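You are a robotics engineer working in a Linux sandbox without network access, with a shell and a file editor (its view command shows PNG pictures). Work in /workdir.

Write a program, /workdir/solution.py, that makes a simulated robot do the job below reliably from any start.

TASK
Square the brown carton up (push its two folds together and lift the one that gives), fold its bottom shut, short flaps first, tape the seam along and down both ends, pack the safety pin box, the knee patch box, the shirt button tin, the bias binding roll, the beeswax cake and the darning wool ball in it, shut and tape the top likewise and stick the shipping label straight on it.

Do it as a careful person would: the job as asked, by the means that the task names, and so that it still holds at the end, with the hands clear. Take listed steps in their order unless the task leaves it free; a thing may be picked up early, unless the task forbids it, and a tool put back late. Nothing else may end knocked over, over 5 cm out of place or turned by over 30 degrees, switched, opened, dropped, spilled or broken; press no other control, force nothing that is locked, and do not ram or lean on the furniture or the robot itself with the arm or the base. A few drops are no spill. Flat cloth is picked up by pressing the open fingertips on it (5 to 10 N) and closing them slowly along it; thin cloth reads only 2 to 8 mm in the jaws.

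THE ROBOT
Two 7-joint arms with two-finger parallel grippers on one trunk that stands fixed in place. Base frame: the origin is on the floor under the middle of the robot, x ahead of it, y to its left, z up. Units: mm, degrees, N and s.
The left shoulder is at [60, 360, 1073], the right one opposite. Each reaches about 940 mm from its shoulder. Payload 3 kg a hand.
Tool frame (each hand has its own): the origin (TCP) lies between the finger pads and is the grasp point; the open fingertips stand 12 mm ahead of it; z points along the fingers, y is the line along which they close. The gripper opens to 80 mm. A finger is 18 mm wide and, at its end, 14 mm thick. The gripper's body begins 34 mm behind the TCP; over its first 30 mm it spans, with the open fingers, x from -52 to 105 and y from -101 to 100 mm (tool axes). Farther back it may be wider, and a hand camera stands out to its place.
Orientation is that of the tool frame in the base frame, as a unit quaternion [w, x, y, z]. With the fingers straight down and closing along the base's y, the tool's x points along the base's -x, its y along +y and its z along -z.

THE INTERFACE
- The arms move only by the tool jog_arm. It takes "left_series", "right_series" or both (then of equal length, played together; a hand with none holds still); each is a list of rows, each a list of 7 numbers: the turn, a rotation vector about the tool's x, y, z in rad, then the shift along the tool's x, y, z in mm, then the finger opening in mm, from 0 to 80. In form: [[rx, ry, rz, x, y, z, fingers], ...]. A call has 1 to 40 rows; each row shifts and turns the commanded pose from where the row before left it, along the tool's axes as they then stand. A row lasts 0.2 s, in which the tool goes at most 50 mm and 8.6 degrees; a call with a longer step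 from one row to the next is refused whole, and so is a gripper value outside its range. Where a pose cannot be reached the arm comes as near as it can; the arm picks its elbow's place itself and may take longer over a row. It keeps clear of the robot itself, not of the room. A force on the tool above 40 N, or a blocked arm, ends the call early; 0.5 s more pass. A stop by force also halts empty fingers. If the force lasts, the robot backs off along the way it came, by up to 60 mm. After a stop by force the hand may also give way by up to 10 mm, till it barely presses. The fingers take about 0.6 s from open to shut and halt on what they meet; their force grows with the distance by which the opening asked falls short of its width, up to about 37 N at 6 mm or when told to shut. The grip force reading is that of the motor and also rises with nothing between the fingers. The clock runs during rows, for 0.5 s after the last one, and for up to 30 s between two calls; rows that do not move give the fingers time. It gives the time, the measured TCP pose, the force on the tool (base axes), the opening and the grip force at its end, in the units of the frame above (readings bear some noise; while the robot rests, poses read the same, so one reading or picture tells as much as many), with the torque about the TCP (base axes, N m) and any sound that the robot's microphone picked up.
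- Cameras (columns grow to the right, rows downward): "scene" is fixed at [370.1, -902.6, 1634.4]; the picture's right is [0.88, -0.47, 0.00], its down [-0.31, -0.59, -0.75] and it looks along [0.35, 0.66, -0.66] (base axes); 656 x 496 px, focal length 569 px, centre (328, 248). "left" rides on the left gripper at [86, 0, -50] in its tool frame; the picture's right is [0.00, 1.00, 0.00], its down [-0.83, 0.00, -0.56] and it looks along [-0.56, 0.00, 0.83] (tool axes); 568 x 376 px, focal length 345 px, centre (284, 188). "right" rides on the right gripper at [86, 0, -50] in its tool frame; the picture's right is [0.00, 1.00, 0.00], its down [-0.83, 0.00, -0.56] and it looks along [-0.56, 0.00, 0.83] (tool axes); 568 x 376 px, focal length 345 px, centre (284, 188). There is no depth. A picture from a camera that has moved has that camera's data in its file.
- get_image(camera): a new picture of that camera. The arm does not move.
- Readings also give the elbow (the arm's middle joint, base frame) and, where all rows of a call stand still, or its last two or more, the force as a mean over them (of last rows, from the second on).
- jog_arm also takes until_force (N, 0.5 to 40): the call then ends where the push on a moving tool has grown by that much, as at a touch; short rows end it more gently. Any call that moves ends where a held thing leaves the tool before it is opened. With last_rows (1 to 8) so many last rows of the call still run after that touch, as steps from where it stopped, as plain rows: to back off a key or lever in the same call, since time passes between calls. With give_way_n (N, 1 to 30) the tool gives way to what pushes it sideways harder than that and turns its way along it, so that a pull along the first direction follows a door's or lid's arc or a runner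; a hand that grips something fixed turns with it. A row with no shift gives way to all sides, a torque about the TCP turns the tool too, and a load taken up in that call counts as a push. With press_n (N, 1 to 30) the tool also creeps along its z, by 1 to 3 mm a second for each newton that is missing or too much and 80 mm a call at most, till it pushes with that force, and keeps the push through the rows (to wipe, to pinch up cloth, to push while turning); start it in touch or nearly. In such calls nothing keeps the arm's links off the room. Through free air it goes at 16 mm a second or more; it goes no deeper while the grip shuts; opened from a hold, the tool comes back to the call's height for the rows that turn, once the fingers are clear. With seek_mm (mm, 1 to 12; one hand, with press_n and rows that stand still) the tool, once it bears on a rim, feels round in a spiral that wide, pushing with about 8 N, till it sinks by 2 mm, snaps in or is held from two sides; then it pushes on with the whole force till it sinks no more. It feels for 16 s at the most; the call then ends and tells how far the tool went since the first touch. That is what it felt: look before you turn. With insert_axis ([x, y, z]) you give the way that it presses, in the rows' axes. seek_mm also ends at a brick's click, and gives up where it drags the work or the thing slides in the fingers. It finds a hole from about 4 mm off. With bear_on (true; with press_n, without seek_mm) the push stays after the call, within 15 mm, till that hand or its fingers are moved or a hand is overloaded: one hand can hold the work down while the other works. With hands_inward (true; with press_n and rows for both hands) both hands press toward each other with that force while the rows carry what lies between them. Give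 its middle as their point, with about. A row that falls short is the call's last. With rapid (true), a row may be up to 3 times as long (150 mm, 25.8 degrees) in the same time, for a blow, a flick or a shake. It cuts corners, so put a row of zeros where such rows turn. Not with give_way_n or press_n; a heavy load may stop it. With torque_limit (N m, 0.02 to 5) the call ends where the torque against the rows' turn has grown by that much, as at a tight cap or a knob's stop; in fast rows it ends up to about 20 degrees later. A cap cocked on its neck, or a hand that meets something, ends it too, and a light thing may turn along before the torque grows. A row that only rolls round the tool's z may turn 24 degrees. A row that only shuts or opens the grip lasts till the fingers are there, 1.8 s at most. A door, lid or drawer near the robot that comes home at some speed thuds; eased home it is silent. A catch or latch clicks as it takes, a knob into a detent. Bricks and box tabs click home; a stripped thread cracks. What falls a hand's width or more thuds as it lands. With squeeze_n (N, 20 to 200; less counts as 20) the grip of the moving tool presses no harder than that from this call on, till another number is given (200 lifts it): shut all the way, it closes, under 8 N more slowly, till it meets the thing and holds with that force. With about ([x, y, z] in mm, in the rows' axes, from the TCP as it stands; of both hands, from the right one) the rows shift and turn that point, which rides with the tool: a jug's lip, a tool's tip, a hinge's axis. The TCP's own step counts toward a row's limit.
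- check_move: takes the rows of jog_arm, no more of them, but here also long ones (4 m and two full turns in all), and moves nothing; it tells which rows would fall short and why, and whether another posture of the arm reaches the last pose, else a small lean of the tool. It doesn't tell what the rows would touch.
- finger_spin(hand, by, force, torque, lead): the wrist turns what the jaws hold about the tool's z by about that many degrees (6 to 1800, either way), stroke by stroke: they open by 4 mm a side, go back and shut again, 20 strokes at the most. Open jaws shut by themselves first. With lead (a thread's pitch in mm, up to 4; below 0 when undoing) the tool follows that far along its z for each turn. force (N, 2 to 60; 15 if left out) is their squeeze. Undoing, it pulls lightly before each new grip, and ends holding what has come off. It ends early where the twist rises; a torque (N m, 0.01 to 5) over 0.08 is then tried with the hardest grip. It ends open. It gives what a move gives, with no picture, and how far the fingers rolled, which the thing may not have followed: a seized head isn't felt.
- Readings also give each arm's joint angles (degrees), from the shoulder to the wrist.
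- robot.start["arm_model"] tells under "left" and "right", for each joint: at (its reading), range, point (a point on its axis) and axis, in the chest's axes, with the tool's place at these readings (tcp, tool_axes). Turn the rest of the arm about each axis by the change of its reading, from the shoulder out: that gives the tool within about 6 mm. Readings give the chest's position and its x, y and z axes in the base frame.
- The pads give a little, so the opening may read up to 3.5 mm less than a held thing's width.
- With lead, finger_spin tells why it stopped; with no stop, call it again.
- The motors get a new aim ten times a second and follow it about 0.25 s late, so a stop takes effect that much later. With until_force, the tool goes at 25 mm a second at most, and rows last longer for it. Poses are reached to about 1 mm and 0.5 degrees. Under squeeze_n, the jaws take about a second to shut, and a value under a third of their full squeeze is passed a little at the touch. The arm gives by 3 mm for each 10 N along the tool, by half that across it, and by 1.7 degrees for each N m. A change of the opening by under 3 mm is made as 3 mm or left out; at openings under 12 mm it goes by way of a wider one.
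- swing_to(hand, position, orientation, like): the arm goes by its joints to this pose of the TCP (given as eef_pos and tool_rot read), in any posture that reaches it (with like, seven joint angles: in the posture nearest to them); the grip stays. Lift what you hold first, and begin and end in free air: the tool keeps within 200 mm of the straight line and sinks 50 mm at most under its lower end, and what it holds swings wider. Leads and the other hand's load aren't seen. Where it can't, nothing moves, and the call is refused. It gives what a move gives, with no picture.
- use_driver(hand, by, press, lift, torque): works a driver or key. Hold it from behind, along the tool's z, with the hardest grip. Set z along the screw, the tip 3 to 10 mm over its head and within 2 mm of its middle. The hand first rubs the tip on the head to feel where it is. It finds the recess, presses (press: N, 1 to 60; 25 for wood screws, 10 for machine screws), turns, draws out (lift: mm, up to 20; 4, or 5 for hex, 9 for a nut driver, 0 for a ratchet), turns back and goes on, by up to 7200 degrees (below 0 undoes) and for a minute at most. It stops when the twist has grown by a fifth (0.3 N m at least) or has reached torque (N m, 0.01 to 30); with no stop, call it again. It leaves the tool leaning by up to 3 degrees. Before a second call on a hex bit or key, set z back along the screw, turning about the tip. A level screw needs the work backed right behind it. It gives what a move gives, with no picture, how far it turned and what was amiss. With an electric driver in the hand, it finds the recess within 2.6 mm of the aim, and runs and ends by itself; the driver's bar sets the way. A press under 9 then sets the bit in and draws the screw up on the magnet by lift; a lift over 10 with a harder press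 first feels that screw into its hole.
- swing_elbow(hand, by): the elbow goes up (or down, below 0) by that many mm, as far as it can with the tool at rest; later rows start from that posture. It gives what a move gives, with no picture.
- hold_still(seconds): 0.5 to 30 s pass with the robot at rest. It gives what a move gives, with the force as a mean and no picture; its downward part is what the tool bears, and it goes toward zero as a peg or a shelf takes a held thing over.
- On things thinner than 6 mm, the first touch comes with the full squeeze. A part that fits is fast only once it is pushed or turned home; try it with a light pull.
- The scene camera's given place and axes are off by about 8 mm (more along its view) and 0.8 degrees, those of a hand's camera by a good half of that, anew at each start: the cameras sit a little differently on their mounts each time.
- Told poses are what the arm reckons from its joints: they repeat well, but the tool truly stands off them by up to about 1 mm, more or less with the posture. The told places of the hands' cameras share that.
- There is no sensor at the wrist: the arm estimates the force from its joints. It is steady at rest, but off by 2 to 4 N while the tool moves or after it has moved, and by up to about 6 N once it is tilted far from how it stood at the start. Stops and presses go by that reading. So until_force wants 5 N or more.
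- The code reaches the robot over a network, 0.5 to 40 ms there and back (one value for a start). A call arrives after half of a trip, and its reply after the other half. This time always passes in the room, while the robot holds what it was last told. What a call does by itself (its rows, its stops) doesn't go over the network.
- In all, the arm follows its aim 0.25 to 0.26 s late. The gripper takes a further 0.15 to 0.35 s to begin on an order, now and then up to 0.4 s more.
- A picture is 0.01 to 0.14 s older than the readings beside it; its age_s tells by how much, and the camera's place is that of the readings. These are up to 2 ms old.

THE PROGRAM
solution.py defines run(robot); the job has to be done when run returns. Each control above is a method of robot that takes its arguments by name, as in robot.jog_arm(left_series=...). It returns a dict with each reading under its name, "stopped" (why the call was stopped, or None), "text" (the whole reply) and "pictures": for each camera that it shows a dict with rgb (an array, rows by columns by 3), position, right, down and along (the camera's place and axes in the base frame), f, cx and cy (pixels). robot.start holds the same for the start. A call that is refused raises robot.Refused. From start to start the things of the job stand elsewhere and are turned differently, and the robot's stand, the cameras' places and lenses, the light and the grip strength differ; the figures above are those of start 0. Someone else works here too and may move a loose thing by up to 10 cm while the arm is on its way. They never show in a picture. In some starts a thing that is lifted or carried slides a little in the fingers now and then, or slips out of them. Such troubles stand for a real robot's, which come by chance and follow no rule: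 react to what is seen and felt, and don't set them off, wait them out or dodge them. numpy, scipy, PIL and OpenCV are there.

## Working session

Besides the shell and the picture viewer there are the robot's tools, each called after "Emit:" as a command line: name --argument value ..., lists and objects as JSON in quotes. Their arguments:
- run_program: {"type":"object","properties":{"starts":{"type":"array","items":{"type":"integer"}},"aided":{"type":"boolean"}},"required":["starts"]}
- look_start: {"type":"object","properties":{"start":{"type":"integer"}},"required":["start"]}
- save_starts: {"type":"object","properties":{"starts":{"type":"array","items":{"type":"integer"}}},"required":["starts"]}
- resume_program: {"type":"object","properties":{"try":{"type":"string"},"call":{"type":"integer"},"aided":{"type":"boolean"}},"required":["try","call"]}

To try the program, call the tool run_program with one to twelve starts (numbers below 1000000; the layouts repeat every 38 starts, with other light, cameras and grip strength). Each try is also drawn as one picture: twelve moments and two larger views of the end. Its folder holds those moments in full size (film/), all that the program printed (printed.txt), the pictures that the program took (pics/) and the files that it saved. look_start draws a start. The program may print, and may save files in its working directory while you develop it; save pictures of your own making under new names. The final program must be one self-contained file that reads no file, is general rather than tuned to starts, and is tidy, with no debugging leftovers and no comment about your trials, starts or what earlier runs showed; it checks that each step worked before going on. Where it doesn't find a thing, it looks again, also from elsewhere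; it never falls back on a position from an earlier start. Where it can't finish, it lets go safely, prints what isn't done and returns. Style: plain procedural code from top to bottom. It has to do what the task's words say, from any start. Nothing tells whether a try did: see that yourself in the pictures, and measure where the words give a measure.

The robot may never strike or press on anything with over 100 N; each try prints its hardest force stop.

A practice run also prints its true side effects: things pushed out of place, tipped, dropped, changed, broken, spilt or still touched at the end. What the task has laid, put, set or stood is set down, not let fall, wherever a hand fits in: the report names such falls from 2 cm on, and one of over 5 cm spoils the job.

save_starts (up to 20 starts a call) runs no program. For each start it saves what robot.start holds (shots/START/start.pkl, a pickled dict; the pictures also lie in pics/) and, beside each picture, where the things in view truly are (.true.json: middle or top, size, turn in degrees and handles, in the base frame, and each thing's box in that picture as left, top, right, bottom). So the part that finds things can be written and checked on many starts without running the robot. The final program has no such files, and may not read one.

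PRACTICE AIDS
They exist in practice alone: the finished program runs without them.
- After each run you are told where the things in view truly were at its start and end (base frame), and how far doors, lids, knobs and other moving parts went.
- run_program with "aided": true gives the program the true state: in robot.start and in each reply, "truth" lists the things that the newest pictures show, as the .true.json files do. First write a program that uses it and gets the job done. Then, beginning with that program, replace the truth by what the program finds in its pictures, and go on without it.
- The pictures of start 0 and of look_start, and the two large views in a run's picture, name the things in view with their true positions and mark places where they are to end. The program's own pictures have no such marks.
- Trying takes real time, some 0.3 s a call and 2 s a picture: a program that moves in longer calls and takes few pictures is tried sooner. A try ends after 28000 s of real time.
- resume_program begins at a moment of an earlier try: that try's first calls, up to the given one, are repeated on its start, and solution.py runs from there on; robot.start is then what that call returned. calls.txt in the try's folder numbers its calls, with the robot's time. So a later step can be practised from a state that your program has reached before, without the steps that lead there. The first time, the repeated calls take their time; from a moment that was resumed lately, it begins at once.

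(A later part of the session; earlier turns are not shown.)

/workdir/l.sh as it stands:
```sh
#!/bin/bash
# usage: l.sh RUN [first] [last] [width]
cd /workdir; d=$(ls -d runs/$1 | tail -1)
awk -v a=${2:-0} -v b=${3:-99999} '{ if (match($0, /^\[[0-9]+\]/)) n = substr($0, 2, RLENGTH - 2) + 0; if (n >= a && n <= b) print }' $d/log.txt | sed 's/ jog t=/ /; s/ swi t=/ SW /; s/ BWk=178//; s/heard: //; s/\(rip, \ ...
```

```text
truly, at the end (base frame, mm): brown carton middle [673.0, 0.0, 927.0], turned -83.0 degrees; shipping label middle [598.0, -9.0, 975.0], turned 7.0 degrees; label feeder middle [487.0, -509.0, 917.0], turned -103.0 degrees; teal tape gun middle [564.0, -327.0, 909.0], turned -11.0 degrees; order tray middle [597.0, 383.0, 887.0], turned 11.0 degrees; button packet middle [460.0, -670.0, 883.0], turned -90.0 degrees
truly, parts that move: brown carton left bottom flap turns from 90 (shut) to 0 (open) degrees: 0 at the start, 0 to 90 on the way, 89.7 at the end; brown carton front bottom flap turns from 90 (shut) to 0 (open) degrees: 0 at the start, -7 to 90.3 on the way, 90 at the end; brown carton back bottom flap turns from 90 (shut) to 0 (open) degrees: 0 at the start, -10.9 to 90.3 on the way, 90 at the end; brown carton left wall turns from 90 (shut) to 0 (open) degrees: 2 at the start, 2 to 90.5 on the way, 90 at the end; brown carton right bottom flap turns from 90 (shut) to 0 (open) degrees: -0 at the start, -0 to 90 on the way, 89.7 at the end; brown carton back wall turns from 90 (shut) to 0 (open) degrees: 178 at the start, 89.6 to 178 on the way, 90 at the end; brown carton left top flap turns from 90 (shut) to 0 (open) degrees: 0 at the start, -47.4 to 90 on the way, 90 at the end; brown carton back top flap turns from 90 (shut) to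 0 (open) degrees: 0 at the start, -109.8 to 90.3 on the way, 90.3 at the end
ALL DONE

start 6: the program ran to its end; ended at 830 s after 391 calls; force stops 0; side effects: kit label is still touched; kit label does not stay where it was left; picture: runs/088_start6/film.png
truly, at the start (base frame, mm): brown carton middle [658.0, 21.0, 882.0], turned -81.0 degrees; safety pin box middle [857.0, 322.0, 896.0], turned 176.0 degrees; brown carton inside top [619.0, 14.0, 958.0], turned -81.0 degrees; knee patch box middle [765.0, 335.0, 898.0], turned 168.0 degrees; shirt button tin middle [674.0, 348.0, 897.0], turned 176.0 degrees; bias binding roll middle [844.0, 230.0, 899.0], turned 168.0 degrees; beeswax cake middle [753.0, 243.0, 896.0], turned 176.0 degrees; darning wool ball middle [661.0, 256.0, 901.0], turned 168.0 degrees; shipping label middle [691.0, -504.0, 955.0], turned -88.0 degrees; order tray middle [759.0, 289.0, 887.0], turned 172.0 degrees; brown carton back bottom flap middle [599.0, -141.0, 891.0], turned to 0.0 degrees (shut 90.0, open 0.0); brown carton front bottom flap middle [575.0, 7.0, 882.0], turned to 0.0 degrees (shut 90.0, open 0.0); brown carton left bottom flap middle [573.0, 42.0, 888.0], turned to 0.0 degrees (shut 90.0, open 0.0); brown carton left wall middle [652.0, 55.0, 888.0], turned to 2.0 degrees (shut 90.0, open 0.0); brown carton back wall middle [682.0, -127.0, 891.0], turned to 178.0 degrees (shut 90.0, open 0.0); brown carton left top flap middle [731.0, 68.0, 888.0], turned to 0.0 degrees (shut 90.0, open 0.0)
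truly, at the end (base frame, mm): brown carton middle [683.0, -2.0, 927.0], turned -83.0 degrees; shipping label middle [496.0, -144.0, 1166.0], turned 50.0 degrees; brown carton left top flap middle [598.0, 61.0, 969.0], turned to 90.0 degrees (shut 90.0, open 0.0); brown carton right top flap middle [616.0, -85.0, 969.0], turned to 90.0 degrees (shut 90.0, open 0.0); brown carton back top flap middle [569.0, -17.0, 973.0], turned to 90.3 degrees (shut 90.0, open 0.0); brown carton left wall middle [593.0, 99.0, 927.0], turned to 89.9 degrees (shut 90.0, open 0.0); brown carton right wall middle [620.0, -123.0, 927.0], turned to 89.9 degrees (shut 90.0, open 0.0); brown carton back wall middle [531.0, -21.0, 927.0], turned to 90.1 degrees (shut 90.0, open 0.0); brown carton front top flap middle [645.0, -7.0, 973.0], turned to 90.3 degrees (shut 90.0, open 0.0); teal tape gun middle [709.0, -340.0, 909.0], turned -3.0 degrees
truly, parts that move: brown carton back bottom flap turns from 90 (shut) to 0 (open) degrees: 0 at the start, -12.3 to 90.3 on the way, 90 at the end; brown carton front bottom flap turns from 90 (shut) to 0 (open) degrees: 0 at the start, -6.5 to 90.3 on the way, 90 at the end; brown carton left bottom flap turns from 90 (shut) to 0 (open) degrees: 0 at the start, 0 to 90 on the way, 89.7 at the end; brown carton left wall turns from 90 (shut) to 0 (open) degrees: 2 at the start, 2 to 90.5 on the way, 89.9 at the end; brown carton back wall turns from 90 (shut) to 0 (open) degrees: 178 at the start, 89.5 to 178 on the way, 90.1 at the end; brown carton left top flap turns from 90 (shut) to 0 (open) degrees: 0 at the start, -47.6 to 90 on the way, 90 at the end; brown carton back top flap turns from 90 (shut) to 0 (open) degrees: 0 at the start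, -110.1 to 90.3 on the way, 90.3 at the end; brown carton front top flap turns from 90 (shut) to 0 (open) degrees: 0 at the start, -109.1 to 90.3 on the way, 90.3 at the end
TROUBLE in labelling the label is not on the carton

start 12: the program ran to its end; ended at 138 s after 66 calls; force stops 0; side effects: none; picture: runs/088_start12/film.png
truly, at the start (base frame, mm): safety pin box middle [579.0, 362.0, 896.0], turned -41.0 degrees; brown carton inside top [509.0, -7.0, 958.0], turned -82.0 degrees; knee patch box middle [644.0, 296.0, 898.0], turned -49.0 degrees; shirt button tin middle [709.0, 231.0, 897.0], turned -41.0 degrees; bias binding roll middle [645.0, 426.0, 899.0], turned -49.0 degrees; beeswax cake middle [709.0, 361.0, 896.0], turned -41.0 degrees; darning wool ball middle [774.0, 295.0, 901.0], turned -49.0 degrees; shipping label middle [589.0, -507.0, 955.0], turned -67.0 degrees; brown carton back wall middle [570.0, -149.0, 891.0], turned to 178.0 degrees (shut 90.0, open 0.0); brown carton back top flap middle [653.0, -137.0, 891.0], turned to 0.0 degrees (shut 90.0, open 0.0); brown carton right wall middle [575.0, -184.0, 884.0], turned to 2.0 degrees (shut 90.0, open 0.0); brown carton back bottom flap middle [487.0, -161.0, 891.0], turned to 0.0 degrees (shut 90.0, open 0.0); brown carton front top flap middle [631.0, 11.0, 882.0], turned to 0.0 degrees (shut 90.0, open 0.0); brown carton left wall middle [543.0, 34.0, 888.0], turned to 2.0 degrees (shut 90.0, open 0.0); brown carton right bottom flap middle [496.0, -195.0, 884.0], turned to -0.0 degrees (shut 90.0, open 0.0); brown carton left top flap middle [622.0, 46.0, 888.0], turned to 0.0 degrees (shut 90.0, open 0.0)
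truly, at the end (base frame, mm): brown carton middle [715.0, -33.0, 882.0], turned -63.0 degrees; safety pin box middle [586.0, 380.0, 896.0], turned -30.0 degrees; brown carton inside top [680.0, -52.0, 958.0], turned -63.0 degrees; knee patch box middle [662.0, 328.0, 898.0], turned -38.0 degrees; shirt button tin middle [738.0, 277.0, 897.0], turned -30.0 degrees; bias binding roll middle [637.0, 456.0, 899.0], turned -38.0 degrees; darning wool ball middle [790.0, 353.0, 901.0], turned -38.0 degrees; shipping label middle [589.0, -507.0, 955.0], turned -67.0 degrees; brown carton left wall middle [691.0, 12.0, 930.0], turned to 36.3 degrees (shut 90.0, open 0.0); brown carton right wall middle [794.0, -186.0, 927.0], turned to 36.3 degrees (shut 90.0, open 0.0); brown carton back wall middle [770.0, -141.0, 974.0], turned to 143.7 degrees (shut 90.0, open 0.0); brown carton left top flap middle [762.0, 48.0, 930.0], turned to -0.1 degrees (shut 90.0, open 0.0); brown carton left bottom flap middle [620.0, -25.0, 930.0], turned to 0.0 degrees (shut 90.0, open 0.0); brown carton right top flap middle [865.0, -149.0, 926.0], turned to -0.0 degrees (shut 90.0, open 0.0); brown carton right bottom flap middle [723.0, -222.0, 926.0], turned to -0.0 degrees (shut 90.0, open 0.0); brown carton back top flap middle [845.0, -102.0, 974.0], turned to 0.0 degrees (shut 90.0, open 0.0)
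truly, parts that move: brown carton back wall turns from 90 (shut) to 0 (open) degrees: 178 at the start, 118.8 to 178 on the way, 143.7 at the end; brown carton back top flap turns from 90 (shut) to 0 (open) degrees: 0 at the start, 0 to 0 on the way, 0 at the end; brown carton right wall turns from 90 (shut) to 0 (open) degrees: 2 at the start, 2 to 61.2 on the way, 36.3 at the end; brown carton back bottom flap turns from 90 (shut) to 0 (open) degrees: 0 at the start, -0.1 to 0 on the way, -0.1 at the end; brown carton front top flap turns from 90 (shut) to 0 (open) degrees: 0 at the start, 0 to 0.3 on the way, 0.3 at the end; brown carton left wall turns from 90 (shut) to 0 (open) degrees: 2 at the start, 2 to 61.2 on the way, 36.3 at the end; brown carton right bottom flap turns from 90 (shut) to 0 (open) degrees: -0 at the start, -0 to -0 on the way, -0 at the end; brown carton left top flap turns from 90 (shut) to 0 (open) degrees: 0 at the start, -0.1 to 0 on the way, -0.1 at the end
TROUBLE in squaring the carton up a pose was out of reach

start 20: the program ran to its end; ended at 803 s after 395 calls; force stops 0; side effects: kit tray was pushed out of place; kit box back top is still touched; kit box front top is still touched; kit gun is still touched; picture: runs/088_start20/film.png
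truly, at the start (base frame, mm): brown carton middle [635.0, -60.0, 882.0], turned -90.0 degrees; safety pin box middle [665.0, 319.0, 896.0], turned -75.0 degrees; brown carton inside top [595.0, -60.0, 958.0], turned -90.0 degrees; knee patch box middle [683.0, 228.0, 898.0], turned -83.0 degrees; shirt button tin middle [700.0, 138.0, 897.0], turned -75.0 degrees; bias binding roll middle [755.0, 336.0, 899.0], turned -83.0 degrees; beeswax cake middle [773.0, 246.0, 896.0], turned -75.0 degrees; darning wool ball middle [791.0, 156.0, 901.0], turned -83.0 degrees; shipping label middle [584.0, -560.0, 955.0], turned -90.0 degrees; brown carton back bottom flap middle [551.0, -210.0, 891.0], turned to 0.0 degrees (shut 90.0, open 0.0); brown carton back wall middle [635.0, -210.0, 891.0], turned to 178.0 degrees (shut 90.0, open 0.0); brown carton right bottom flap middle [555.0, -245.0, 884.0], turned to -0.0 degrees (shut 90.0, open 0.0); brown carton right wall middle [635.0, -245.0, 884.0], turned to 2.0 degrees (shut 90.0, open 0.0); brown carton front bottom flap middle [551.0, -60.0, 882.0], turned to 0.0 degrees (shut 90.0, open 0.0); brown carton back top flap middle [719.0, -210.0, 891.0], turned to 0.0 degrees (shut 90.0, open 0.0); brown carton left bottom flap middle [555.0, -25.0, 888.0], turned to 0.0 degrees (shut 90.0, open 0.0)
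truly, at the end (base frame, mm): shipping label middle [584.0, -560.0, 955.0], turned -90.0 degrees; brown carton right top flap middle [588.0, -49.0, 969.0], turned to 89.7 degrees (shut 90.0, open 0.0); brown carton right wall middle [584.0, -87.0, 927.0], turned to 89.9 degrees (shut 90.0, open 0.0); teal tape gun middle [584.0, 173.0, 1025.0], turned -90.0 degrees; brown carton back top flap middle [557.0, 29.0, 973.0], turned to 90.0 degrees (shut 90.0, open 0.0); brown carton front top flap middle [634.0, 21.0, 973.0], turned to 90.0 degrees (shut 90.0, open 0.0); brown carton back wall middle [519.0, 33.0, 927.0], turned to 90.1 degrees (shut 90.0, open 0.0); brown carton left wall middle [607.0, 136.0, 927.0], turned to 89.9 degrees (shut 90.0, open 0.0); brown carton left top flap middle [603.0, 98.0, 969.0], turned to 89.7 degrees (shut 90.0, open 0.0); order tray middle [738.0, 292.0, 887.0], turned -85.0 degrees; repair ticket middle [570.0, 510.0, 881.0], turned -90.0 degrees; rubber stamp middle [670.0, 510.0, 919.0], turned -90.0 degrees; packing table top center drawer middle [691.0, -150.0, 677.0], slid to 0.0 (shut 0.0, open 288.0)
truly, parts that move: brown carton back bottom flap turns from 90 (shut) to 0 (open) degrees: 0 at the start, -11.4 to 90.3 on the way, 90 at the end; brown carton back wall turns from 90 (shut) to 0 (open) degrees: 178 at the start, 89.6 to 178 on the way, 90.1 at the end; brown carton right bottom flap turns from 90 (shut) to 0 (open) degrees: -0 at the start, -0 to 90 on the way, 89.7 at the end; brown carton right wall turns from 90 (shut) to 0 (open) degrees: 2 at the start, 2 to 90.4 on the way, 89.9 at the end; brown carton front bottom flap turns from 90 (shut) to 0 (open) degrees: 0 at the start, -6.8 to 90.3 on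 the way, 90 at the end; brown carton back top flap turns from 90 (shut) to 0 (open) degrees: 0 at the start, -110 to 90.3 on the way, 90 at the end; brown carton left bottom flap turns from 90 (shut) to 0 (open) degrees: 0 at the start, 0 to 90 on the way, 89.7 at the end; brown carton right top flap turns from 90 (shut) to 0 (open) degrees: -0 at the start, -47.1 to 89.7 on the way, 89.7 at the end
TROUBLE in taping the top the tape gun's roller did not find the carton

start 27: the program ran to its end; ended at 312 s after 161 calls; force stops 5, the hardest at 62 N; side effects: none; picture: runs/088_start27/film.png
truly, at the start (base frame, mm): brown carton middle [685.0, -60.0, 882.0], turned -90.0 degrees; safety pin box middle [846.0, 138.0, 896.0], turned 82.0 degrees; brown carton inside top [645.0, -60.0, 958.0], turned -90.0 degrees; knee patch box middle [865.0, 228.0, 898.0], turned 74.0 degrees; shirt button tin middle [884.0, 318.0, 897.0], turned 82.0 degrees; bias binding roll middle [756.0, 156.0, 899.0], turned 74.0 degrees; beeswax cake middle [775.0, 246.0, 896.0], turned 82.0 degrees; darning wool ball middle [794.0, 336.0, 901.0], turned 74.0 degrees; shipping label middle [634.0, -560.0, 955.0], turned -90.0 degrees; brown carton back bottom flap middle [601.0, -210.0, 891.0], turned to 0.0 degrees (shut 90.0, open 0.0); brown carton right bottom flap middle [605.0, -245.0, 884.0], turned to -0.0 degrees (shut 90.0, open 0.0); rubber stamp middle [720.0, 510.0, 919.0], turned -90.0 degrees; repair ticket middle [620.0, 510.0, 881.0], turned -90.0 degrees; brown carton back wall middle [685.0, -210.0, 891.0], turned to 178.0 degrees (shut 90.0, open 0.0); brown carton front bottom flap middle [601.0, -60.0, 882.0], turned to 0.0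 degrees (shut 90.0, open 0.0); brown carton right wall middle [685.0, -245.0, 884.0], turned to 2.0 degrees (shut 90.0, open 0.0)
truly, at the end (base frame, mm): brown carton middle [540.0, -59.0, 1001.0], turned -75.0 degrees; safety pin box middle [846.0, 138.0, 896.0], turned 82.0 degrees; brown carton inside top [614.0, -40.0, 1041.0], turned -75.0 degrees; knee patch box middle [865.0, 228.0, 898.0], turned 74.0 degrees; shirt button tin middle [884.0, 318.0, 897.0], turned 82.0 degrees; bias binding roll middle [756.0, 156.0, 899.0], turned 74.0 degrees; beeswax cake middle [775.0, 246.0, 896.0], turned 82.0 degrees; darning wool ball middle [794.0, 336.0, 901.0], turned 74.0 degrees; shipping label middle [634.0, -560.0, 955.0], turned -90.0 degrees; brown carton left bottom flap middle [595.0, 28.0, 1044.0], turned to 88.7 degrees (shut 90.0, open 0.0); brown carton front bottom flap middle [569.0, -51.0, 1070.0], turned to 52.7 degrees (shut 90.0, open 0.0); brown carton left wall middle [586.0, 66.0, 1001.0], turned to 87.5 degrees (shut 90.0, open 0.0); brown carton back bottom flap middle [661.0, -34.0, 1071.0], turned to 51.6 degrees (shut 90.0, open 0.0); brown carton right bottom flap middle [635.0, -113.0, 1044.0], turned to 88.7 degrees (shut 90.0, open 0.0); brown carton right wall middle [644.0, -151.0, 1001.0], turned to 87.5 degrees (shut 90.0, open 0.0); brown carton back wall middle [690.0, -26.0, 1001.0], turned to 92.5 degrees (shut 90.0, open 0.0)
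truly, parts that move: brown carton back bottom flap turns from 90 (shut) to 0 (open) degrees: 0 at the start, -11.2 to 90.3 on the way, 51.6 at the end; brown carton right bottom flap turns from 90 (shut) to 0 (open) degrees: -0 at the start, -0 to 90 on the way, 88.7 at the end; brown carton back wall turns from 90 (shut) to 0 (open) degrees: 178 at the start, 89.6 to 178 on the way, 92.5 at the end; brown carton front bottom flap turns from 90 (shut) to 0 (open) degrees: 0 at the start, -6.5 to 90.3 on the way, 52.7 at the end; brown carton right wall turns from 90 (shut) to 0 (open) degrees: 2 at the start, 2 to 90.4 on the way, 87.5 at the end; brown carton left bottom flap turns from 90 (shut) to 0 (open) degrees: 0 at the start, 0 to 90 on the way, 88.7 at the end; brown carton left wall turns from 90 (shut) to 0 (open) degrees: 2 at the start, 2 to 90.4 on the way, 87.5 at the end; brown carton back top flap turns from 90 (shut) to 0 (open) degrees: 0 at the start, 0 to 0 on the way, 0 at the end
Once more: a hand met something.
Once more: a hand met something.
Once more: a hand met something.
Once more: a hand met something.
Once more: a hand met something.
TROUBLE in taping the bottom the fingers keep missing
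```

```bash
cd /workdir; echo ---17; ./l.sh 088_start17 272 300 170 | grep -v photo | head -24; echo ---6; ./l.sh 088_start6 366 390 190 | grep -v "photo"
```

```text
---17
[272] take_item:1212 576 |l 656,222,938.3 F=-0.5,-1.4,-0.1 g=72.5 C[646, -7, 927]/-35/90 FTF=-73 LTF=-47 
[273] take_item:1213 577 |l 657,222,907.8 F=-0.9,-0.5,-0.1 g=72.5
[275] take_item:1219 579 |l 596,222,1089.3 F=0.1,-0.1,-1.3 g=72.5 C[646, -7, 927]/-35/90 BTFk=-75 FTF=-73 LTF=-47 
[276] take_item:1209 SW 581 |l 633,287,1097.7 F=0.2,-0.4,-0.7 g=72.5 q=2,-0,-1,118,26,56,98
   find darning wool ball [656.9 222.   -0. ] true ([659.0, 224.0, 901.0], -172.0)
[278] take_item:1212 583 |l 657,222,938.8 F=-0.8,-1.2,-0.4 g=72.5 C[646, -7, 927]/-35/90 FTF=-73 LTF=-47 
[279] take_item:1213 584 |l 657,222,907.7 F=-0.8,-0.8,1.5 g=72.5
[281] take_item:1219 586 |l 596,223,1089.1 F=1.2,-0.8,0.0 g=72.5 C[646, -7, 927]/-35/90 BTFk=-75 FTF=-73 LTF=-47 
[282] take_item:1209 SW 588 |l 634,288,1097.6 F=0.4,-1.2,0.1 g=72.5 q=3,0,-2,118,26,56,98
   find darning wool ball [656.8 221.9  -0. ] true ([659.0, 224.0, 901.0], -172.0)
[284] take_item:1212 590 |l 657,222,938.2 F=-0.6,-0.8,-0.7 g=72.5 C[646, -7, 927]/-35/90 FTF=-73 LTF=-47 
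[285] take_item:1213 592 |l 657,222,908.2 F=0.1,-0.6,0.4 g=72.5
[287] take_item:1219 594 |l 598,222,1089.4 F=-0.6,-0.4,-0.3 g=72.5 C[646, -7, 927]/-35/90 BTFk=-75 FTF=-73 LTF=-47 
[288] take_item:1209 SW 597 |l 633,287,1098.7 F=-0.1,-0.5,-0.6 g=72.5 q=2,-0,0,118,26,56,98
   find darning wool ball [656.9 221.5  -0. ] true ([659.0, 224.0, 901.0], -172.0)
[290] take_item:1212 599 |l 657,222,937.8 F=-0.8,-0.8,0.0 g=72.5 C[646, -7, 927]/-35/90 FTF=-73 LTF=-47 
[291] take_item:1213 601 |l 657,222,908.3 F=0.4,-0.9,1.0 g=72.5
[293] take_item:1219 603 |l 596,222,1089.7 F=0.2,-0.8,-0.9 g=72.5 C[646, -7, 927]/-35/90 BTFk=-75 FTF=-73 LTF=-47 
[294] take_item:1209 SW 605 |l 633,288,1098.0 F=0.0,-0.5,-1.4 g=72.5 q=3,-0,-1,118,26,56,98
   find darning wool ball [656.8 221.6   0. ] true ([659.0, 224.0, 901.0], -172.0)
[296] take_item:1212 606 |l 657,222,938.4 F=-0.1,-0.7,0.6 g=72.5 C[646, -7, 927]/-35/90 FTF=-73 LTF=-47 
[297] take_item:1213 608 |l 657,222,908.2 F=0.7,-0.8,-0.4 g=72.5
[299] take_item:1219 610 |l 596,222,1089.6 F=-0.3,-1.0,-0.5 g=72.5 C[646, -7, 927]/-35/90 BTFk=-75 FTF=-73 LTF=-47 
TROUBLE the fingers did not get the darning wool ball ['do:1422', 'pack_items:1256']
---6
[366] take_label:1280 SW 780 |r 605,-507,1085.1 F=0.7,-0.2,-2.2 g=49.9 q=1,-1,-28,126,61,60,13
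[367] take_label:1281 782 |r 610,-507,965.8 F=1.2,0.5,-2.2 g=27.9
[368] take_label:1282 785 |r 646,-505,975.5 F=1.1,-0.3,-3.2 g=27.9 <shipping [692, -504, 961]/-88/0>
[369] take_label:1283 786 |r 647,-505,975.5 F=2.1,-0.6,-2.7 g=0.4 <shipping [695, -504, 967]/-88/0>
[370] take_label:1284 788 |r 631,-506,1007.1 F=1.8,0.2,-2.8 g=0.4
[371] take_label:1286 789 |r 635,-506,1155.0 F=1.7,-0.5,-3.2 g=0.4
[372] lay_label:1296 SW 791 |r 613,-72,1135.0 F=-0.9,-1.4,-2.7 g=0.4 q=12,33,-1,72,51,112,-11
[373] lay_label:1297 792 |r 608,-32,1095.3 F=-1.3,-0.6,-2.0 g=0.4
[374] lay_label:1298 SW 795 |l 591,110,1150.6 F=-0.2,-1.3,0.0 g=19.9 q=13,-3,5,116,35,58,-82
[375] lay_label:1300 799 |r 610,-49,1008.5 F=-1.8,0.0,-1.4 g=0.4 C[684, -7, 927]/-83/90  <pin [643, -11, 894]/-173/0> <patch [573, -19, 896]/7/0> <button [643, -11, 917]/-177/0> <binding [57
   label [ 0.4 -0.2 -0.1] 0.8023255813953488
[377] stick_label:1319 801 |l 599,44,995.4 F=0.9,-0.3,1.8 g=29.9
[378] stick_label:1320 802 |l 599,44,989.3 F=-3.7,0.1,22.1 g=29.8
[379] stick_label:1321 804 |l 599,44,989.3 F=-3.7,0.3,22.3 g=29.8 |r 609,-49,1009.1 F=-1.5,-1.4,-1.2 g=16.4
[380] stick_label:1322 806 |l 599,44,989.2 F=-3.5,0.4,22.0 g=29.8 |r 613,-84,1009.0 F=-0.7,-0.3,-2.0 g=16.4
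[381] stick_label:1323 810 |l 599,44,989.2 F=-3.3,0.4,22.0 g=29.8 |r 554,-270,1146.6 F=-1.9,-1.0,-3.3 g=16.4
[382] stick_label:1324 818 |l 604,2,993.8 F=0.8,-1.7,-0.8 g=29.9 C[683, -2, 927]/-83/90  <pin [642, -7, 894]/-172/0> <patch [573, -15, 896]/7/0> <button [643, -7, 917]/-177/0> <binding [573,
[383] stick_label:1324 824 |l 610,-46,994.0 F=1.1,-0.4,-1.2 g=29.9
[384] stick_label:1325 826 |l 592,102,1180.0 F=1.0,-1.4,-1.2 g=29.9
[385] views_of_carton:666 SW 828 |l 473,146,1203.2 F=1.8,-2.1,-0.2 g=29.9 q=25,-23,0,126,5,68,-26
[386] views_of_carton:666 SW 830 |r 473,-171,1203.1 F=0.7,-0.7,-1.6 g=16.4 q=21,-25,2,127,6,69,-29
TROUBLE the label is not on the carton ['do:1422', 'label_top:1405']
```

```bash
cd /workdir; ./l.sh 088_start12 28 66 200 | grep -v "photo\|find [a-z]* [a-z]* [a-z]* \["
```

```text
[28] park:305 SW 54 |r 420,-430,1230.0 F=0.9,0.8,0.1 g=80.1 q=-11,-34,-0,128,-0,86,-11 
   fit flat [560. -76.   6.] -> [557.6 -76.9   8.6] shear 1.7 share 0.54 [ 3.  3. -0.  0.]
   fit flat [557.6 -76.9   8.6] -> [558.5 -75.7   8.5] shear 2.1 share 0.97 [3. 2. 1. 2.]
   find tape gun [ 680.3 -328.4  138.3] true ([611.0, -323.0, 909.0], 4.0)
   find label [ 589.  -507.1   23.4] true ([589.0, -507.0, 955.0], -67.0)
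   find tray [676.  328.2 -45.3] true ([677.0, 329.0, 887.0], -45.0)
   find beeswax cake [709.8 361.1  23.7] true ([709.0, 361.0, 896.0], -41.0)
==== 1 squaring the carton up call 28 cpu 8 [558.5 -75.7   8.5]
[29] slide_flat:752 SW 62 |r 559,-76,1069.3 F=-0.6,0.1,0.4 g=80.1 q=21,5,9,113,-1,62,41 
[30] slide_flat:753 63 |r 558,-76,928.5 F=0.8,0.3,0.1 g=80.1
[31] slide_flat:754 64 |r 558,-76,905.5 F=0.7,0.2,1.3 g=80.1
[32] slide_flat:756 66 |r 559,-76,904.6 F=-5.1,-3.5,19.7 g=80.1
[33] slide_flat:757 71 |r 737,-73,904.4 F=-1.4,5.5,13.9 g=79.6 <pin [586, 380, 896]/-30/0> <patch [662, 328, 898]/-38/0> <button [738, 277, 897]/-30/0> <binding [637, 456, 899]/-38/0> <beeswax [713, 4
[34] slide_flat:758 74 |r 737,-75,1068.5 F=0.4,0.1,0.4 g=80.1
[35] look_down:540 SW 79 |r 740,-75,1270.3 F=-0.3,1.4,-1.0 g=80.1 q=23,16,3,80,-18,55,-148
[37] look_down:540 SW 81 |r 625,-75,1270.0 F=0.9,0.3,0.1 g=80.1 q=24,-4,6,104,-21,51,-141
   find flat carton [738.7 -76.9  12.7] true None
   fit flat [738.7 -76.9  12.7] -> [737.6 -76.4  12.3] shear 2.0 share 0.98 [-1.  1.  0. -1.]
[39] slide_flat:752 SW 89 |r 738,-76,1069.2 F=0.5,0.5,1.1 g=80.1 q=24,36,-1,66,1,78,31
[40] slide_flat:753 90 |r 738,-76,928.5 F=0.7,0.2,1.4 g=80.1
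[41] slide_flat:754 92 |r 738,-76,905.3 F=0.5,-0.3,2.2 g=80.1
[42] slide_flat:756 93 |r 738,-76,904.2 F=-6.2,-3.1,18.4 g=80.1
[43] slide_flat:757 97 |r 738,-72,904.4 F=2.2,5.4,13.2 g=79.4
[44] slide_flat:758 99 |r 736,-76,1068.4 F=1.3,0.4,0.4 g=80.1
[45] look_down:540 SW 104 |r 739,-75,1270.5 F=-0.3,2.3,-1.3 g=80.1 q=23,16,3,80,-18,54,-148
[47] look_down:540 SW 105 |r 625,-75,1269.7 F=0.5,1.7,-1.1 g=80.1 q=25,-4,5,104,-21,51,-141
   find flat carton [737.1 -75.6  26.8] true None
   fit flat [737.1 -75.6  26.8] -> [737.1 -74.   27.2] shear 2.3 share 1.00 [-1.  0. -0. -1.]
[49] square_up:804 SW 108 |r 833,-259,1062.5 F=-1.0,0.8,0.2 g=80.1 q=9,50,-0,45,-6,83,-108 <tape [612, -338, 909]/-4/0>
[50] square_up:805 SW 111 |l 641,114,1061.1 F=0.5,0.0,0.3 g=80.1 q=16,12,6,107,5,56,-43
   fit flat [737.1 -74.   27.2] -> [739.5 -73.9  27.1] shear 2.0 share 0.97 [ 2.  1. -2. -3.]
[53] push_folds:787 114 |l 645,111,930.9 F=2.2,2.5,-1.5 g=40.0 |r 833,-256,932.7 F=-0.4,-0.3,0.4 g=40.0
[54] push_folds:788 115 |l 646,109,893.7 F=1.9,1.1,-0.4 g=40.0 |r 832,-254,894.1 F=-0.3,-0.1,0.8 g=40.0
[55] push_folds:789 118 |l 651,100,893.2 F=-2.2,6.0,0.9 g=40.0 |r 827,-246,903.5 F=3.0,-5.3,-0.9 g=40.0 C[704, -8, 885]/-63/1 
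[56] push_folds:791 119 |l 654,99,893.4 F=-11.2,19.4,3.2 g=40.3 |r 826,-247,905.7 F=10.4,-18.7,1.8 g=40.0 C[704, -9, 882]/-63/0 BWk=174 LW=6 RW=6 
[57] push_folds:791 120 |l 654,99,893.5 F=-12.3,22.5,3.3 g=40.3 |r 826,-247,906.0 F=10.9,-21.0,1.8 g=40.0 C[705, -10, 882]/-63/0 BWk=173 LW=7 RW=7 
[58] push_folds:791 120 |l 654,99,893.5 F=-14.5,25.2,4.3 g=40.3 |r 826,-248,907.0 F=12.8,-23.1,2.1 g=40.0
[59] push_folds:794 123 |l 649,102,893.6 F=-0.6,5.1,-0.6 g=40.0 |r 825,-240,938.1 F=1.0,-4.4,-0.1 g=39.8 C[701, -6, 890]/-63/4 BWk=172 LW=8 RW=8 
[60] push_folds:795 132 |l 686,31,899.3 F=0.9,1.2,0.2 g=40.0 |r 831,-251,1016.4 F=1.3,-0.3,0.9 g=40.0 C[739, -80, 882]/-63/0 BWk=119 LW=61 RW=61 
[61] push_folds:795 134 |l 662,76,898.5 F=0.8,-0.6,-0.1 g=40.0 |r 824,-239,983.1 F=0.1,-0.7,0.9 g=40.0 C[715, -33, 882]/-63/0 BWk=138 LW=42 RW=42 
[62] push_folds:796 136 |l 662,76,898.5 F=1.3,-0.4,-0.2 g=40.0 |r 836,-261,982.0 F=-1.4,1.4,0.6 g=40.0 C[715, -33, 882]/-63/0 BWk=144 LW=36 RW=36 
[63] push_folds:797 138 |l 643,114,1061.5 F=1.8,-0.4,-0.1 g=40.0 |r 840,-272,1076.6 F=0.3,0.0,0.4 g=40.0 <right hand out of reach, approached as far as the arm can: row 6 (row 6: the arm is stretched;
TROUBLE a pose was out of reach ['do:1422', 'open_sleeve:1336', 'square_up:808', 'push_folds:797', 'move:219']
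```

```bash
cd /workdir; echo ---27; ./l.sh 088_start27 88 135 215 | grep -v "photo" | head -44
```

```text
---27
[88] fold_shut:962 189 |r 597,-131,1077.2 F=-1.2,2.0,1.1 g=14.4 C[533, -52, 1002]/-81/90 BBFk=51 FBF=60 
[89] fold_shut:963 192 |r 584,-335,1213.9 F=-0.5,1.2,0.0 g=79.7 C[532, -52, 1002]/-81/90 BBFk=50 FBF=60 
[90] hold_seam:921 195 |l 604,41,1065.0 F=1.2,-1.1,12.0 g=35.1 C[532, -52, 1002]/-81/90 
[91] bear_down:907 196 |l 604,41,1064.8 F=1.2,-1.2,11.7 g=35.1
[92] bear_down:907 196 |l 604,41,1063.9 F=0.0,-0.8,10.4 g=35.0 C[532, -52, 1001]/-81/90 
[93] bear_down:907 197 |l 604,41,1063.9 F=1.2,-1.1,11.6 g=35.0 C[532, -52, 1002]/-81/90 
[94] bear_down:907 198 |l 605,41,1063.8 F=-0.4,0.9,13.4 g=35.0 C[532, -52, 1001]/-81/90 
==== 4 taping the bottom call 94 cpu 16 [619.5 -31.9   2.9]
[95] views_of_carton:666 SW 200 |l 605,41,1063.5 F=0.2,-1.2,12.2 g=35.0 |r 638,-238,1253.8 F=0.2,0.1,-0.2 g=79.7 q=6,6,3,85,10,88,-87
[97] views_of_carton:666 SW 202 |l 604,41,1063.4 F=-0.4,0.0,12.2 g=35.0 |r 487,-190,1253.4 F=0.3,0.9,-1.2 g=79.7 q=19,-23,1,118,6,76,-31
   fit bottom up [619.5 -31.9   2.9] -> [608.6 -39.    9.6] shear 89.9 share 0.96 [93. 88. 91. 88.]
[99] take_gun:1061 SW 205 |l 605,41,1063.4 F=1.1,-1.0,11.9 g=35.1 |r 665,-437,1113.9 F=1.3,0.2,0.5 g=79.7 q=-6,9,-2,100,0,71,-7 C[533, -52, 1001]/-81/90 
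   find tape gun [ 7.103e+02 -4.195e+02 -3.000e-01] true ([710.0, -420.0, 909.0], 0.0)
[101] take_gun:1065 208 |l 605,41,1063.4 F=0.2,-0.3,12.5 g=35.1 |r 665,-438,958.3 F=1.4,0.1,-0.8 g=39.7 C[532, -52, 1001]/-81/90 
[102] take_gun:1066 210 |l 605,41,1063.4 F=0.2,-0.6,12.1 g=35.1 |r 665,-437,924.2 F=0.4,-0.6,0.5 g=39.7
[103] take_gun:1067 211 |l 605,41,1063.4 F=0.3,-0.8,11.9 g=35.1 |r 665,-437,923.4 F=0.1,-0.7,0.3 g=21.9
[104] take_gun:1070 213 |l 605,41,1063.4 F=0.5,-0.6,11.6 g=35.1 |r 665,-437,1143.9 F=1.1,-1.7,-5.2 g=21.9 C[533, -52, 1001]/-81/90  <tape [709, -419, 1129]/0/1>
[105] run_tape:1110 220 |r 624,-219,1275.8 F=2.1,3.6,4.2 g=0.0 TIGHT r j5=-164 <thud> <stopped in row 27 (right hand): the held thing left the tool> C[533, -52, 1001]/-81/90 BBFk=85 
[106] after_dropping_gun:1151 223 |l 605,41,1067.4 F=-0.3,-0.6,6.2 g=35.7 |r 600,-431,1249.8 F=3.7,1.9,1.0 g=49.7 C[533, -52, 1001]/-80/90 BBFk=85 
[107] hold_seam:921 225 |l 597,35,1063.4 F=-0.8,1.0,13.9 g=35.3 C[528, -58, 1001]/-79/90 
[108] take_gun:1061 SW 229 |l 597,35,1063.4 F=0.9,-0.2,12.6 g=35.3 |r 660,-195,1113.5 F=-0.1,-0.3,0.1 g=49.7 q=-4,12,22,97,-5,71,-185
   find tape gun [ 533.3 -274.6  -25.9] true ([709.0, -419.0, 1129.0], 0.0)
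[110] take_gun:1061 SW 235 |l 597,35,1063.4 F=0.5,0.5,12.9 g=35.3 |r 485,-271,1113.8 F=0.5,0.6,-0.3 g=49.7 q=11,-22,1,135,0,66,38
   find tape gun [ 559.9 -129.    21.8] true ([709.0, -419.0, 1129.0], 0.0)
[112] take_gun:1061 SW 238 |l 597,35,1063.4 F=0.1,-0.6,12.7 g=35.3 |r 525,-162,1113.3 F=0.9,-1.1,-1.6 g=49.7 q=20,-9,3,122,1,66,1
   find tape gun [ 559.9 -128.3   20.4] true ([709.0, -419.0, 1129.0], 0.0)
[114] take_gun:1065 240 |l 600,35,1066.5 F=-0.8,-0.6,5.9 g=36.0 |r 531,-160,1001.2 F=-1.6,0.7,7.2 g=39.7 <stopped in row 5 (right hand): the force on the tool passed its limit at 55 N (the readings are from after th
   BACK OFF left
[115] back_off:310 242 |l 599,35,1070.2 F=-1.5,-0.6,2.0 g=48.1 |r 531,-159,1001.7 F=-1.8,-0.7,8.3 g=39.7 C[531, -57, 1001]/-79/90 BBFk=81 FBF=85 
[116] back_off:314 244 |l 561,75,1156.7 F=0.2,-0.4,-1.1 g=48.1 |r 531,-159,1001.7 F=-1.2,-1.6,8.0 g=39.7 C[531, -57, 1001]/-79/90 FBF=85 
   BACK OFF right
[117] back_off:310 246 |r 532,-159,1003.3 F=-0.4,-0.8,6.7 g=51.7 C[531, -57, 1001]/-79/90 FBF=81 
[118] back_off:314 249 |r 492,-175,1157.6 F=-0.6,-0.2,0.3 g=51.7 C[533, -58, 1001]/-78/90 BBFk=52 FBF=52 
[119] views_of_carton:666 SW 252 |r 627,-245,1253.9 F=-0.7,0.9,-0.3 g=51.7 q=12,4,-4,88,10,88,-87
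[121] views_of_carton:666 SW 254 |r 476,-197,1253.7 F=0.8,0.4,0.3 g=51.7 q=19,-26,0,120,5,77,-31
   fit bottom up [608.6 -39.    9.6] -> [608.6 -41.1  11.8] shear 89.4 share 0.93 [88. 88. 87. 88.]
[123] take_gun:1061 SW 256 |r 525,-161,1113.5 F=0.5,-0.2,-0.1 g=51.7 q=20,-9,3,122,0,67,2
   find tape gun [ 561.8 -128.6   19.3] true ([709.0, -419.0, 1129.0], 0.0)
[125] take_gun:1065 258 |r 533,-159,1002.9 F=-0.7,0.8,5.0 g=39.7 <stopped in row 5 (right hand): the force on the tool passed its limit at 48 N (the readings are from after the stop)> C[533, -58, 1002]/-78/90 FBF=84
   BACK OFF left
[126] back_off:310 260 |l 560,76,1156.9 F=0.1,0.3,-0.4 g=60.1 C[532, -58, 1001]/-78/90 FBF=83 
   BACK OFF right
[127] back_off:310 262 |r 533,-159,1005.3 F=-0.9,0.7,4.6 g=51.7 C[533, -58, 1001]/-78/90 FBF=78 
[128] back_off:314 264 |r 494,-175,1160.6 F=-0.2,-0.5,-0.5 g=51.7 C[535, -58, 1001]/-77/90 BBFk=52 FBF=52 
```

```bash
cd /workdir; echo ---20; ./l.sh 088_start20 338 395 175 | grep -v "photo" | sed 's/<pin.*//' | head -52; grep -n "<order" runs/088_start20/log.txt | sed 's/|.*<order/<order/' | cut -c1-100 | head
```

```text
---20
[338] fold_shut:962 725 |r 572,-157,1005.7 F=-0.8,-1.1,0.3 g=14.3 C[671, -59, 928]/-88/90 BTFk=55 FTF=55 
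[339] fold_shut:963 728 |r 553,-361,1142.3 F=1.3,0.6,0.3 g=79.7 C[671, -59, 927]/-88/90 BTFk=55 FTF=55 
[340] hold_seam:921 730 |l 592,14,991.2 F=0.4,1.1,7.6 g=35.6 C[671, -59, 927]/-88/90 
[341] bear_down:907 731 |l 592,14,990.1 F=1.5,-1.3,7.8 g=35.6
[342] bear_down:907 732 |l 592,14,989.3 F=1.7,-1.3,9.8 g=35.3
[343] bear_down:907 733 |l 592,14,989.3 F=1.7,-1.0,11.0 g=35.3
[344] bear_down:907 733 |l 592,14,988.9 F=1.0,-0.9,12.7 g=35.3
==== 13 taping the top call 344 cpu 39 [598.8 -60.1   0.7]
[345] views_of_carton:666 SW 735 |l 592,14,988.9 F=-0.1,1.3,13.3 g=35.6 |r 617,-266,1204.1 F=-1.1,-0.5,0.1 g=79.7 q=4,0,2,99,10,81,-90
[347] views_of_carton:666 SW 737 |l 592,14,988.9 F=2.4,-0.9,12.3 g=35.6 |r 466,-218,1204.3 F=1.8,-0.3,0.3 g=79.7 q=17,-29,0,130,6,70,-34
   fit shut [598.8 -60.1   0.7] -> [594.  -62.4   2. ] shear 90.4 share 0.92 [92. 88. 91. 88.]
[349] take_gun:1061 SW 739 |l 592,14,988.8 F=0.6,-1.3,13.0 g=35.6 |r 615,-436,1113.5 F=0.7,0.6,1.4 g=79.7 q=1,1,-9,112,0,68,-7
   find tape gun [ 660.4 -414.8   -0.9] true ([660.0, -418.0, 909.0], -1.0)
[351] take_gun:1065 741 |l 592,14,988.9 F=1.1,-0.6,13.0 g=35.6 |r 615,-432,959.3 F=-0.1,-0.5,0.5 g=39.7
[352] take_gun:1066 743 |l 592,14,988.8 F=0.8,-1.1,13.4 g=35.6 |r 615,-432,923.9 F=-1.0,-0.6,0.7 g=39.7
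[353] take_gun:1067 744 |l 592,14,988.8 F=1.8,-1.5,12.5 g=35.6 |r 615,-432,924.0 F=-1.1,-1.0,0.5 g=22.0 <tape [660, -415, 909]/-1/0>
[354] take_gun:1070 746 |l 592,14,988.8 F=0.2,-0.8,13.4 g=35.6 |r 614,-432,1143.9 F=1.0,0.5,-4.2 g=22.0 <tape [659, -415, 1128]/-1/1>
[355] run_tape:1110 752 |l 592,14,988.8 F=0.4,-0.8,13.3 g=35.6 |r 585,-243,1202.3 F=1.6,-2.9,-5.0 g=22.0 TIGHT r j5=-156
[356] run_tape:1111 753 |l 592,14,988.8 F=1.3,-1.0,12.9 g=35.6 |r 584,-206,1117.4 F=2.0,-3.3,-5.3 g=22.0
[357] press:1103 754 |l 592,14,988.8 F=1.2,-1.4,13.1 g=35.6 |r 584,-196,1116.8 F=1.2,-3.5,-4.2 g=22.0
[358] press:1103 755 |l 592,14,988.8 F=0.2,-1.2,13.6 g=35.6 |r 584,-192,1116.9 F=1.0,-3.1,-4.2 g=22.0
[359] press:1103 756 |l 592,14,988.8 F=1.3,-0.9,12.8 g=35.6 |r 584,-189,1116.9 F=0.9,-4.1,-4.0 g=22.0
[360] press:1103 757 |l 592,14,988.8 F=1.4,-0.9,12.6 g=35.6 |r 584,-186,1117.1 F=0.9,-6.6,-4.3 g=22.0
[361] press:1103 757 |l 592,14,988.8 F=1.0,-0.9,13.0 g=35.6 |r 584,-186,1116.9 F=1.8,-6.7,-4.5 g=22.0 <rip>
[362] press:1103 758 |l 592,14,988.8 F=1.1,-0.8,12.7 g=35.6 |r 584,-184,1117.2 F=1.7,-7.5,-4.3 g=22.0
[363] run_tape:1114 762 |l 592,14,988.8 F=0.8,-0.5,13.4 g=35.6 |r 584,-173,1175.7 F=0.7,-6.8,-0.7 g=22.0 <snap, rip, rip>
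[364] press:1103 763 |l 592,14,988.8 F=1.5,-0.7,12.4 g=35.6 |r 583,-162,1176.2 F=0.8,-9.0,-1.0 g=22.9
[365] press:1103 764 |l 592,14,988.8 F=1.5,-0.7,12.8 g=35.6 |r 584,-162,1175.9 F=0.5,-9.0,0.5 g=22.9
[366] press:1103 764 |l 592,14,988.8 F=1.5,-1.0,12.7 g=35.6 |r 583,-162,1175.6 F=0.8,-8.7,2.7 g=22.9
[367] run_tape:1118 766 |l 592,14,988.8 F=1.4,-0.5,12.5 g=35.6 |r 583,-140,1174.0 F=2.7,-9.6,-2.3 g=24.8
[368] run_tape:1121 769 |l 705,450,1181.4 F=2.1,-2.1,0.2 g=36.3 C[670, -48, 927]/-88/90  
[369] run_tape:1122 SW 772 |l 705,450,1179.5 F=1.4,1.0,-0.7 g=36.3 q=-14,4,6,104,3,51,-10
[370] run_tape:1123 779 |r 571,175,1113.4 F=0.3,-3.0,-1.5 g=23.2 <rip+ rip> C[672, 17, 927]/-96/90  
[371] run_tape:1125 781 |r 569,232,1011.6 F=1.1,-1.5,-0.9 g=22.6 <rip> <order [738, 292, 887]/-85/0>
[372] run_tape:1127 785 |l 584,-48,1007.6 F=1.7,0.2,0.9 g=20.1
[373] run_tape:1128 786 |l 584,-48,987.5 F=0.9,1.6,-0.1 g=20.1
[374] bear_down:907 787 |l 585,-48,987.2 F=-0.8,2.6,5.4 g=20.1
[375] bear_down:907 788 |l 585,-48,987.1 F=-2.5,4.0,10.8 g=20.1
[376] bear_down:907 789 |l 585,-48,987.1 F=-2.8,4.6,12.6 g=20.1
[377] bear_down:907 789 |l 585,-48,987.1 F=-3.2,4.9,14.5 g=20.1
[378] run_tape:1131 792 |l 585,-48,987.1 F=-3.1,4.9,14.3 g=20.1 |r 568,258,1000.0 F=0.1,-0.8,3.4 g=23.6
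[379] press:1103 793 |l 585,-48,987.1 F=-3.0,4.8,14.5 g=20.1 |r 568,248,1002.5 F=0.2,-0.6,0.8 g=23.6
[380] press:1103 794 |l 585,-48,987.0 F=-3.0,4.1,14.6 g=20.1 |r 568,246,1002.6 F=0.3,-0.5,1.3 g=23.6
[381] press:1103 795 |l 585,-48,987.0 F=-3.0,4.8,14.3 g=20.1 |r 568,245,1002.7 F=0.7,-0.4,0.7 g=23.6
[382] press:1103 795 |l 585,-48,987.0 F=-3.1,4.3,14.3 g=20.1 |r 568,242,1002.3 F=0.3,-0.4,1.1 g=23.6
[383] press:1103 796 |l 585,-48,987.0 F=-3.0,4.7,14.4 g=20.1 |r 568,240,1002.5 F=0.4,-0.2,1.5 g=23.6 <rip>
[384] press:1103 797 |l 585,-48,987.0 F=-2.8,4.6,14.3 g=20.1 |r 568,239,1003.0 F=0.3,-0.4,1.4 g=23.6
[385] press:1103 798 |l 585,-48,987.0 F=-2.7,4.8,14.0 g=20.1 |r 568,237,1003.5 F=0.0,-0.5,0.7 g=23.6
[386] press:1103 798 |l 585,-48,987.0 F=-3.1,4.6,14.1 g=20.1 |r 568,235,1002.9 F=0.5,-0.3,1.4 g=23.6
[387] press:1103 799 |l 585,-48,987.0 F=-3.1,4.3,14.2 g=20.1 |r 568,233,1002.8 F=0.6,-0.2,1.3 g=23.6
[388] press:1103 800 |l 585,-48,987.0 F=-3.0,4.4,14.3 g=20.1 |r 568,231,1002.9 F=0.4,-0.5,1.5 g=23.6
[389] press:1103 800 |l 585,-48,987.0 F=-3.0,4.9,14.1 g=20.1 |r 569,230,1003.1 F=-0.2,-0.6,1.2 g=23.6
315:[270] take_item:1215 jog t=560 <order [729, 231, 887]/-78/0>
426:[371] run_tape:1125 jog t=781 <order [738, 292, 887]/-85/0>
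```

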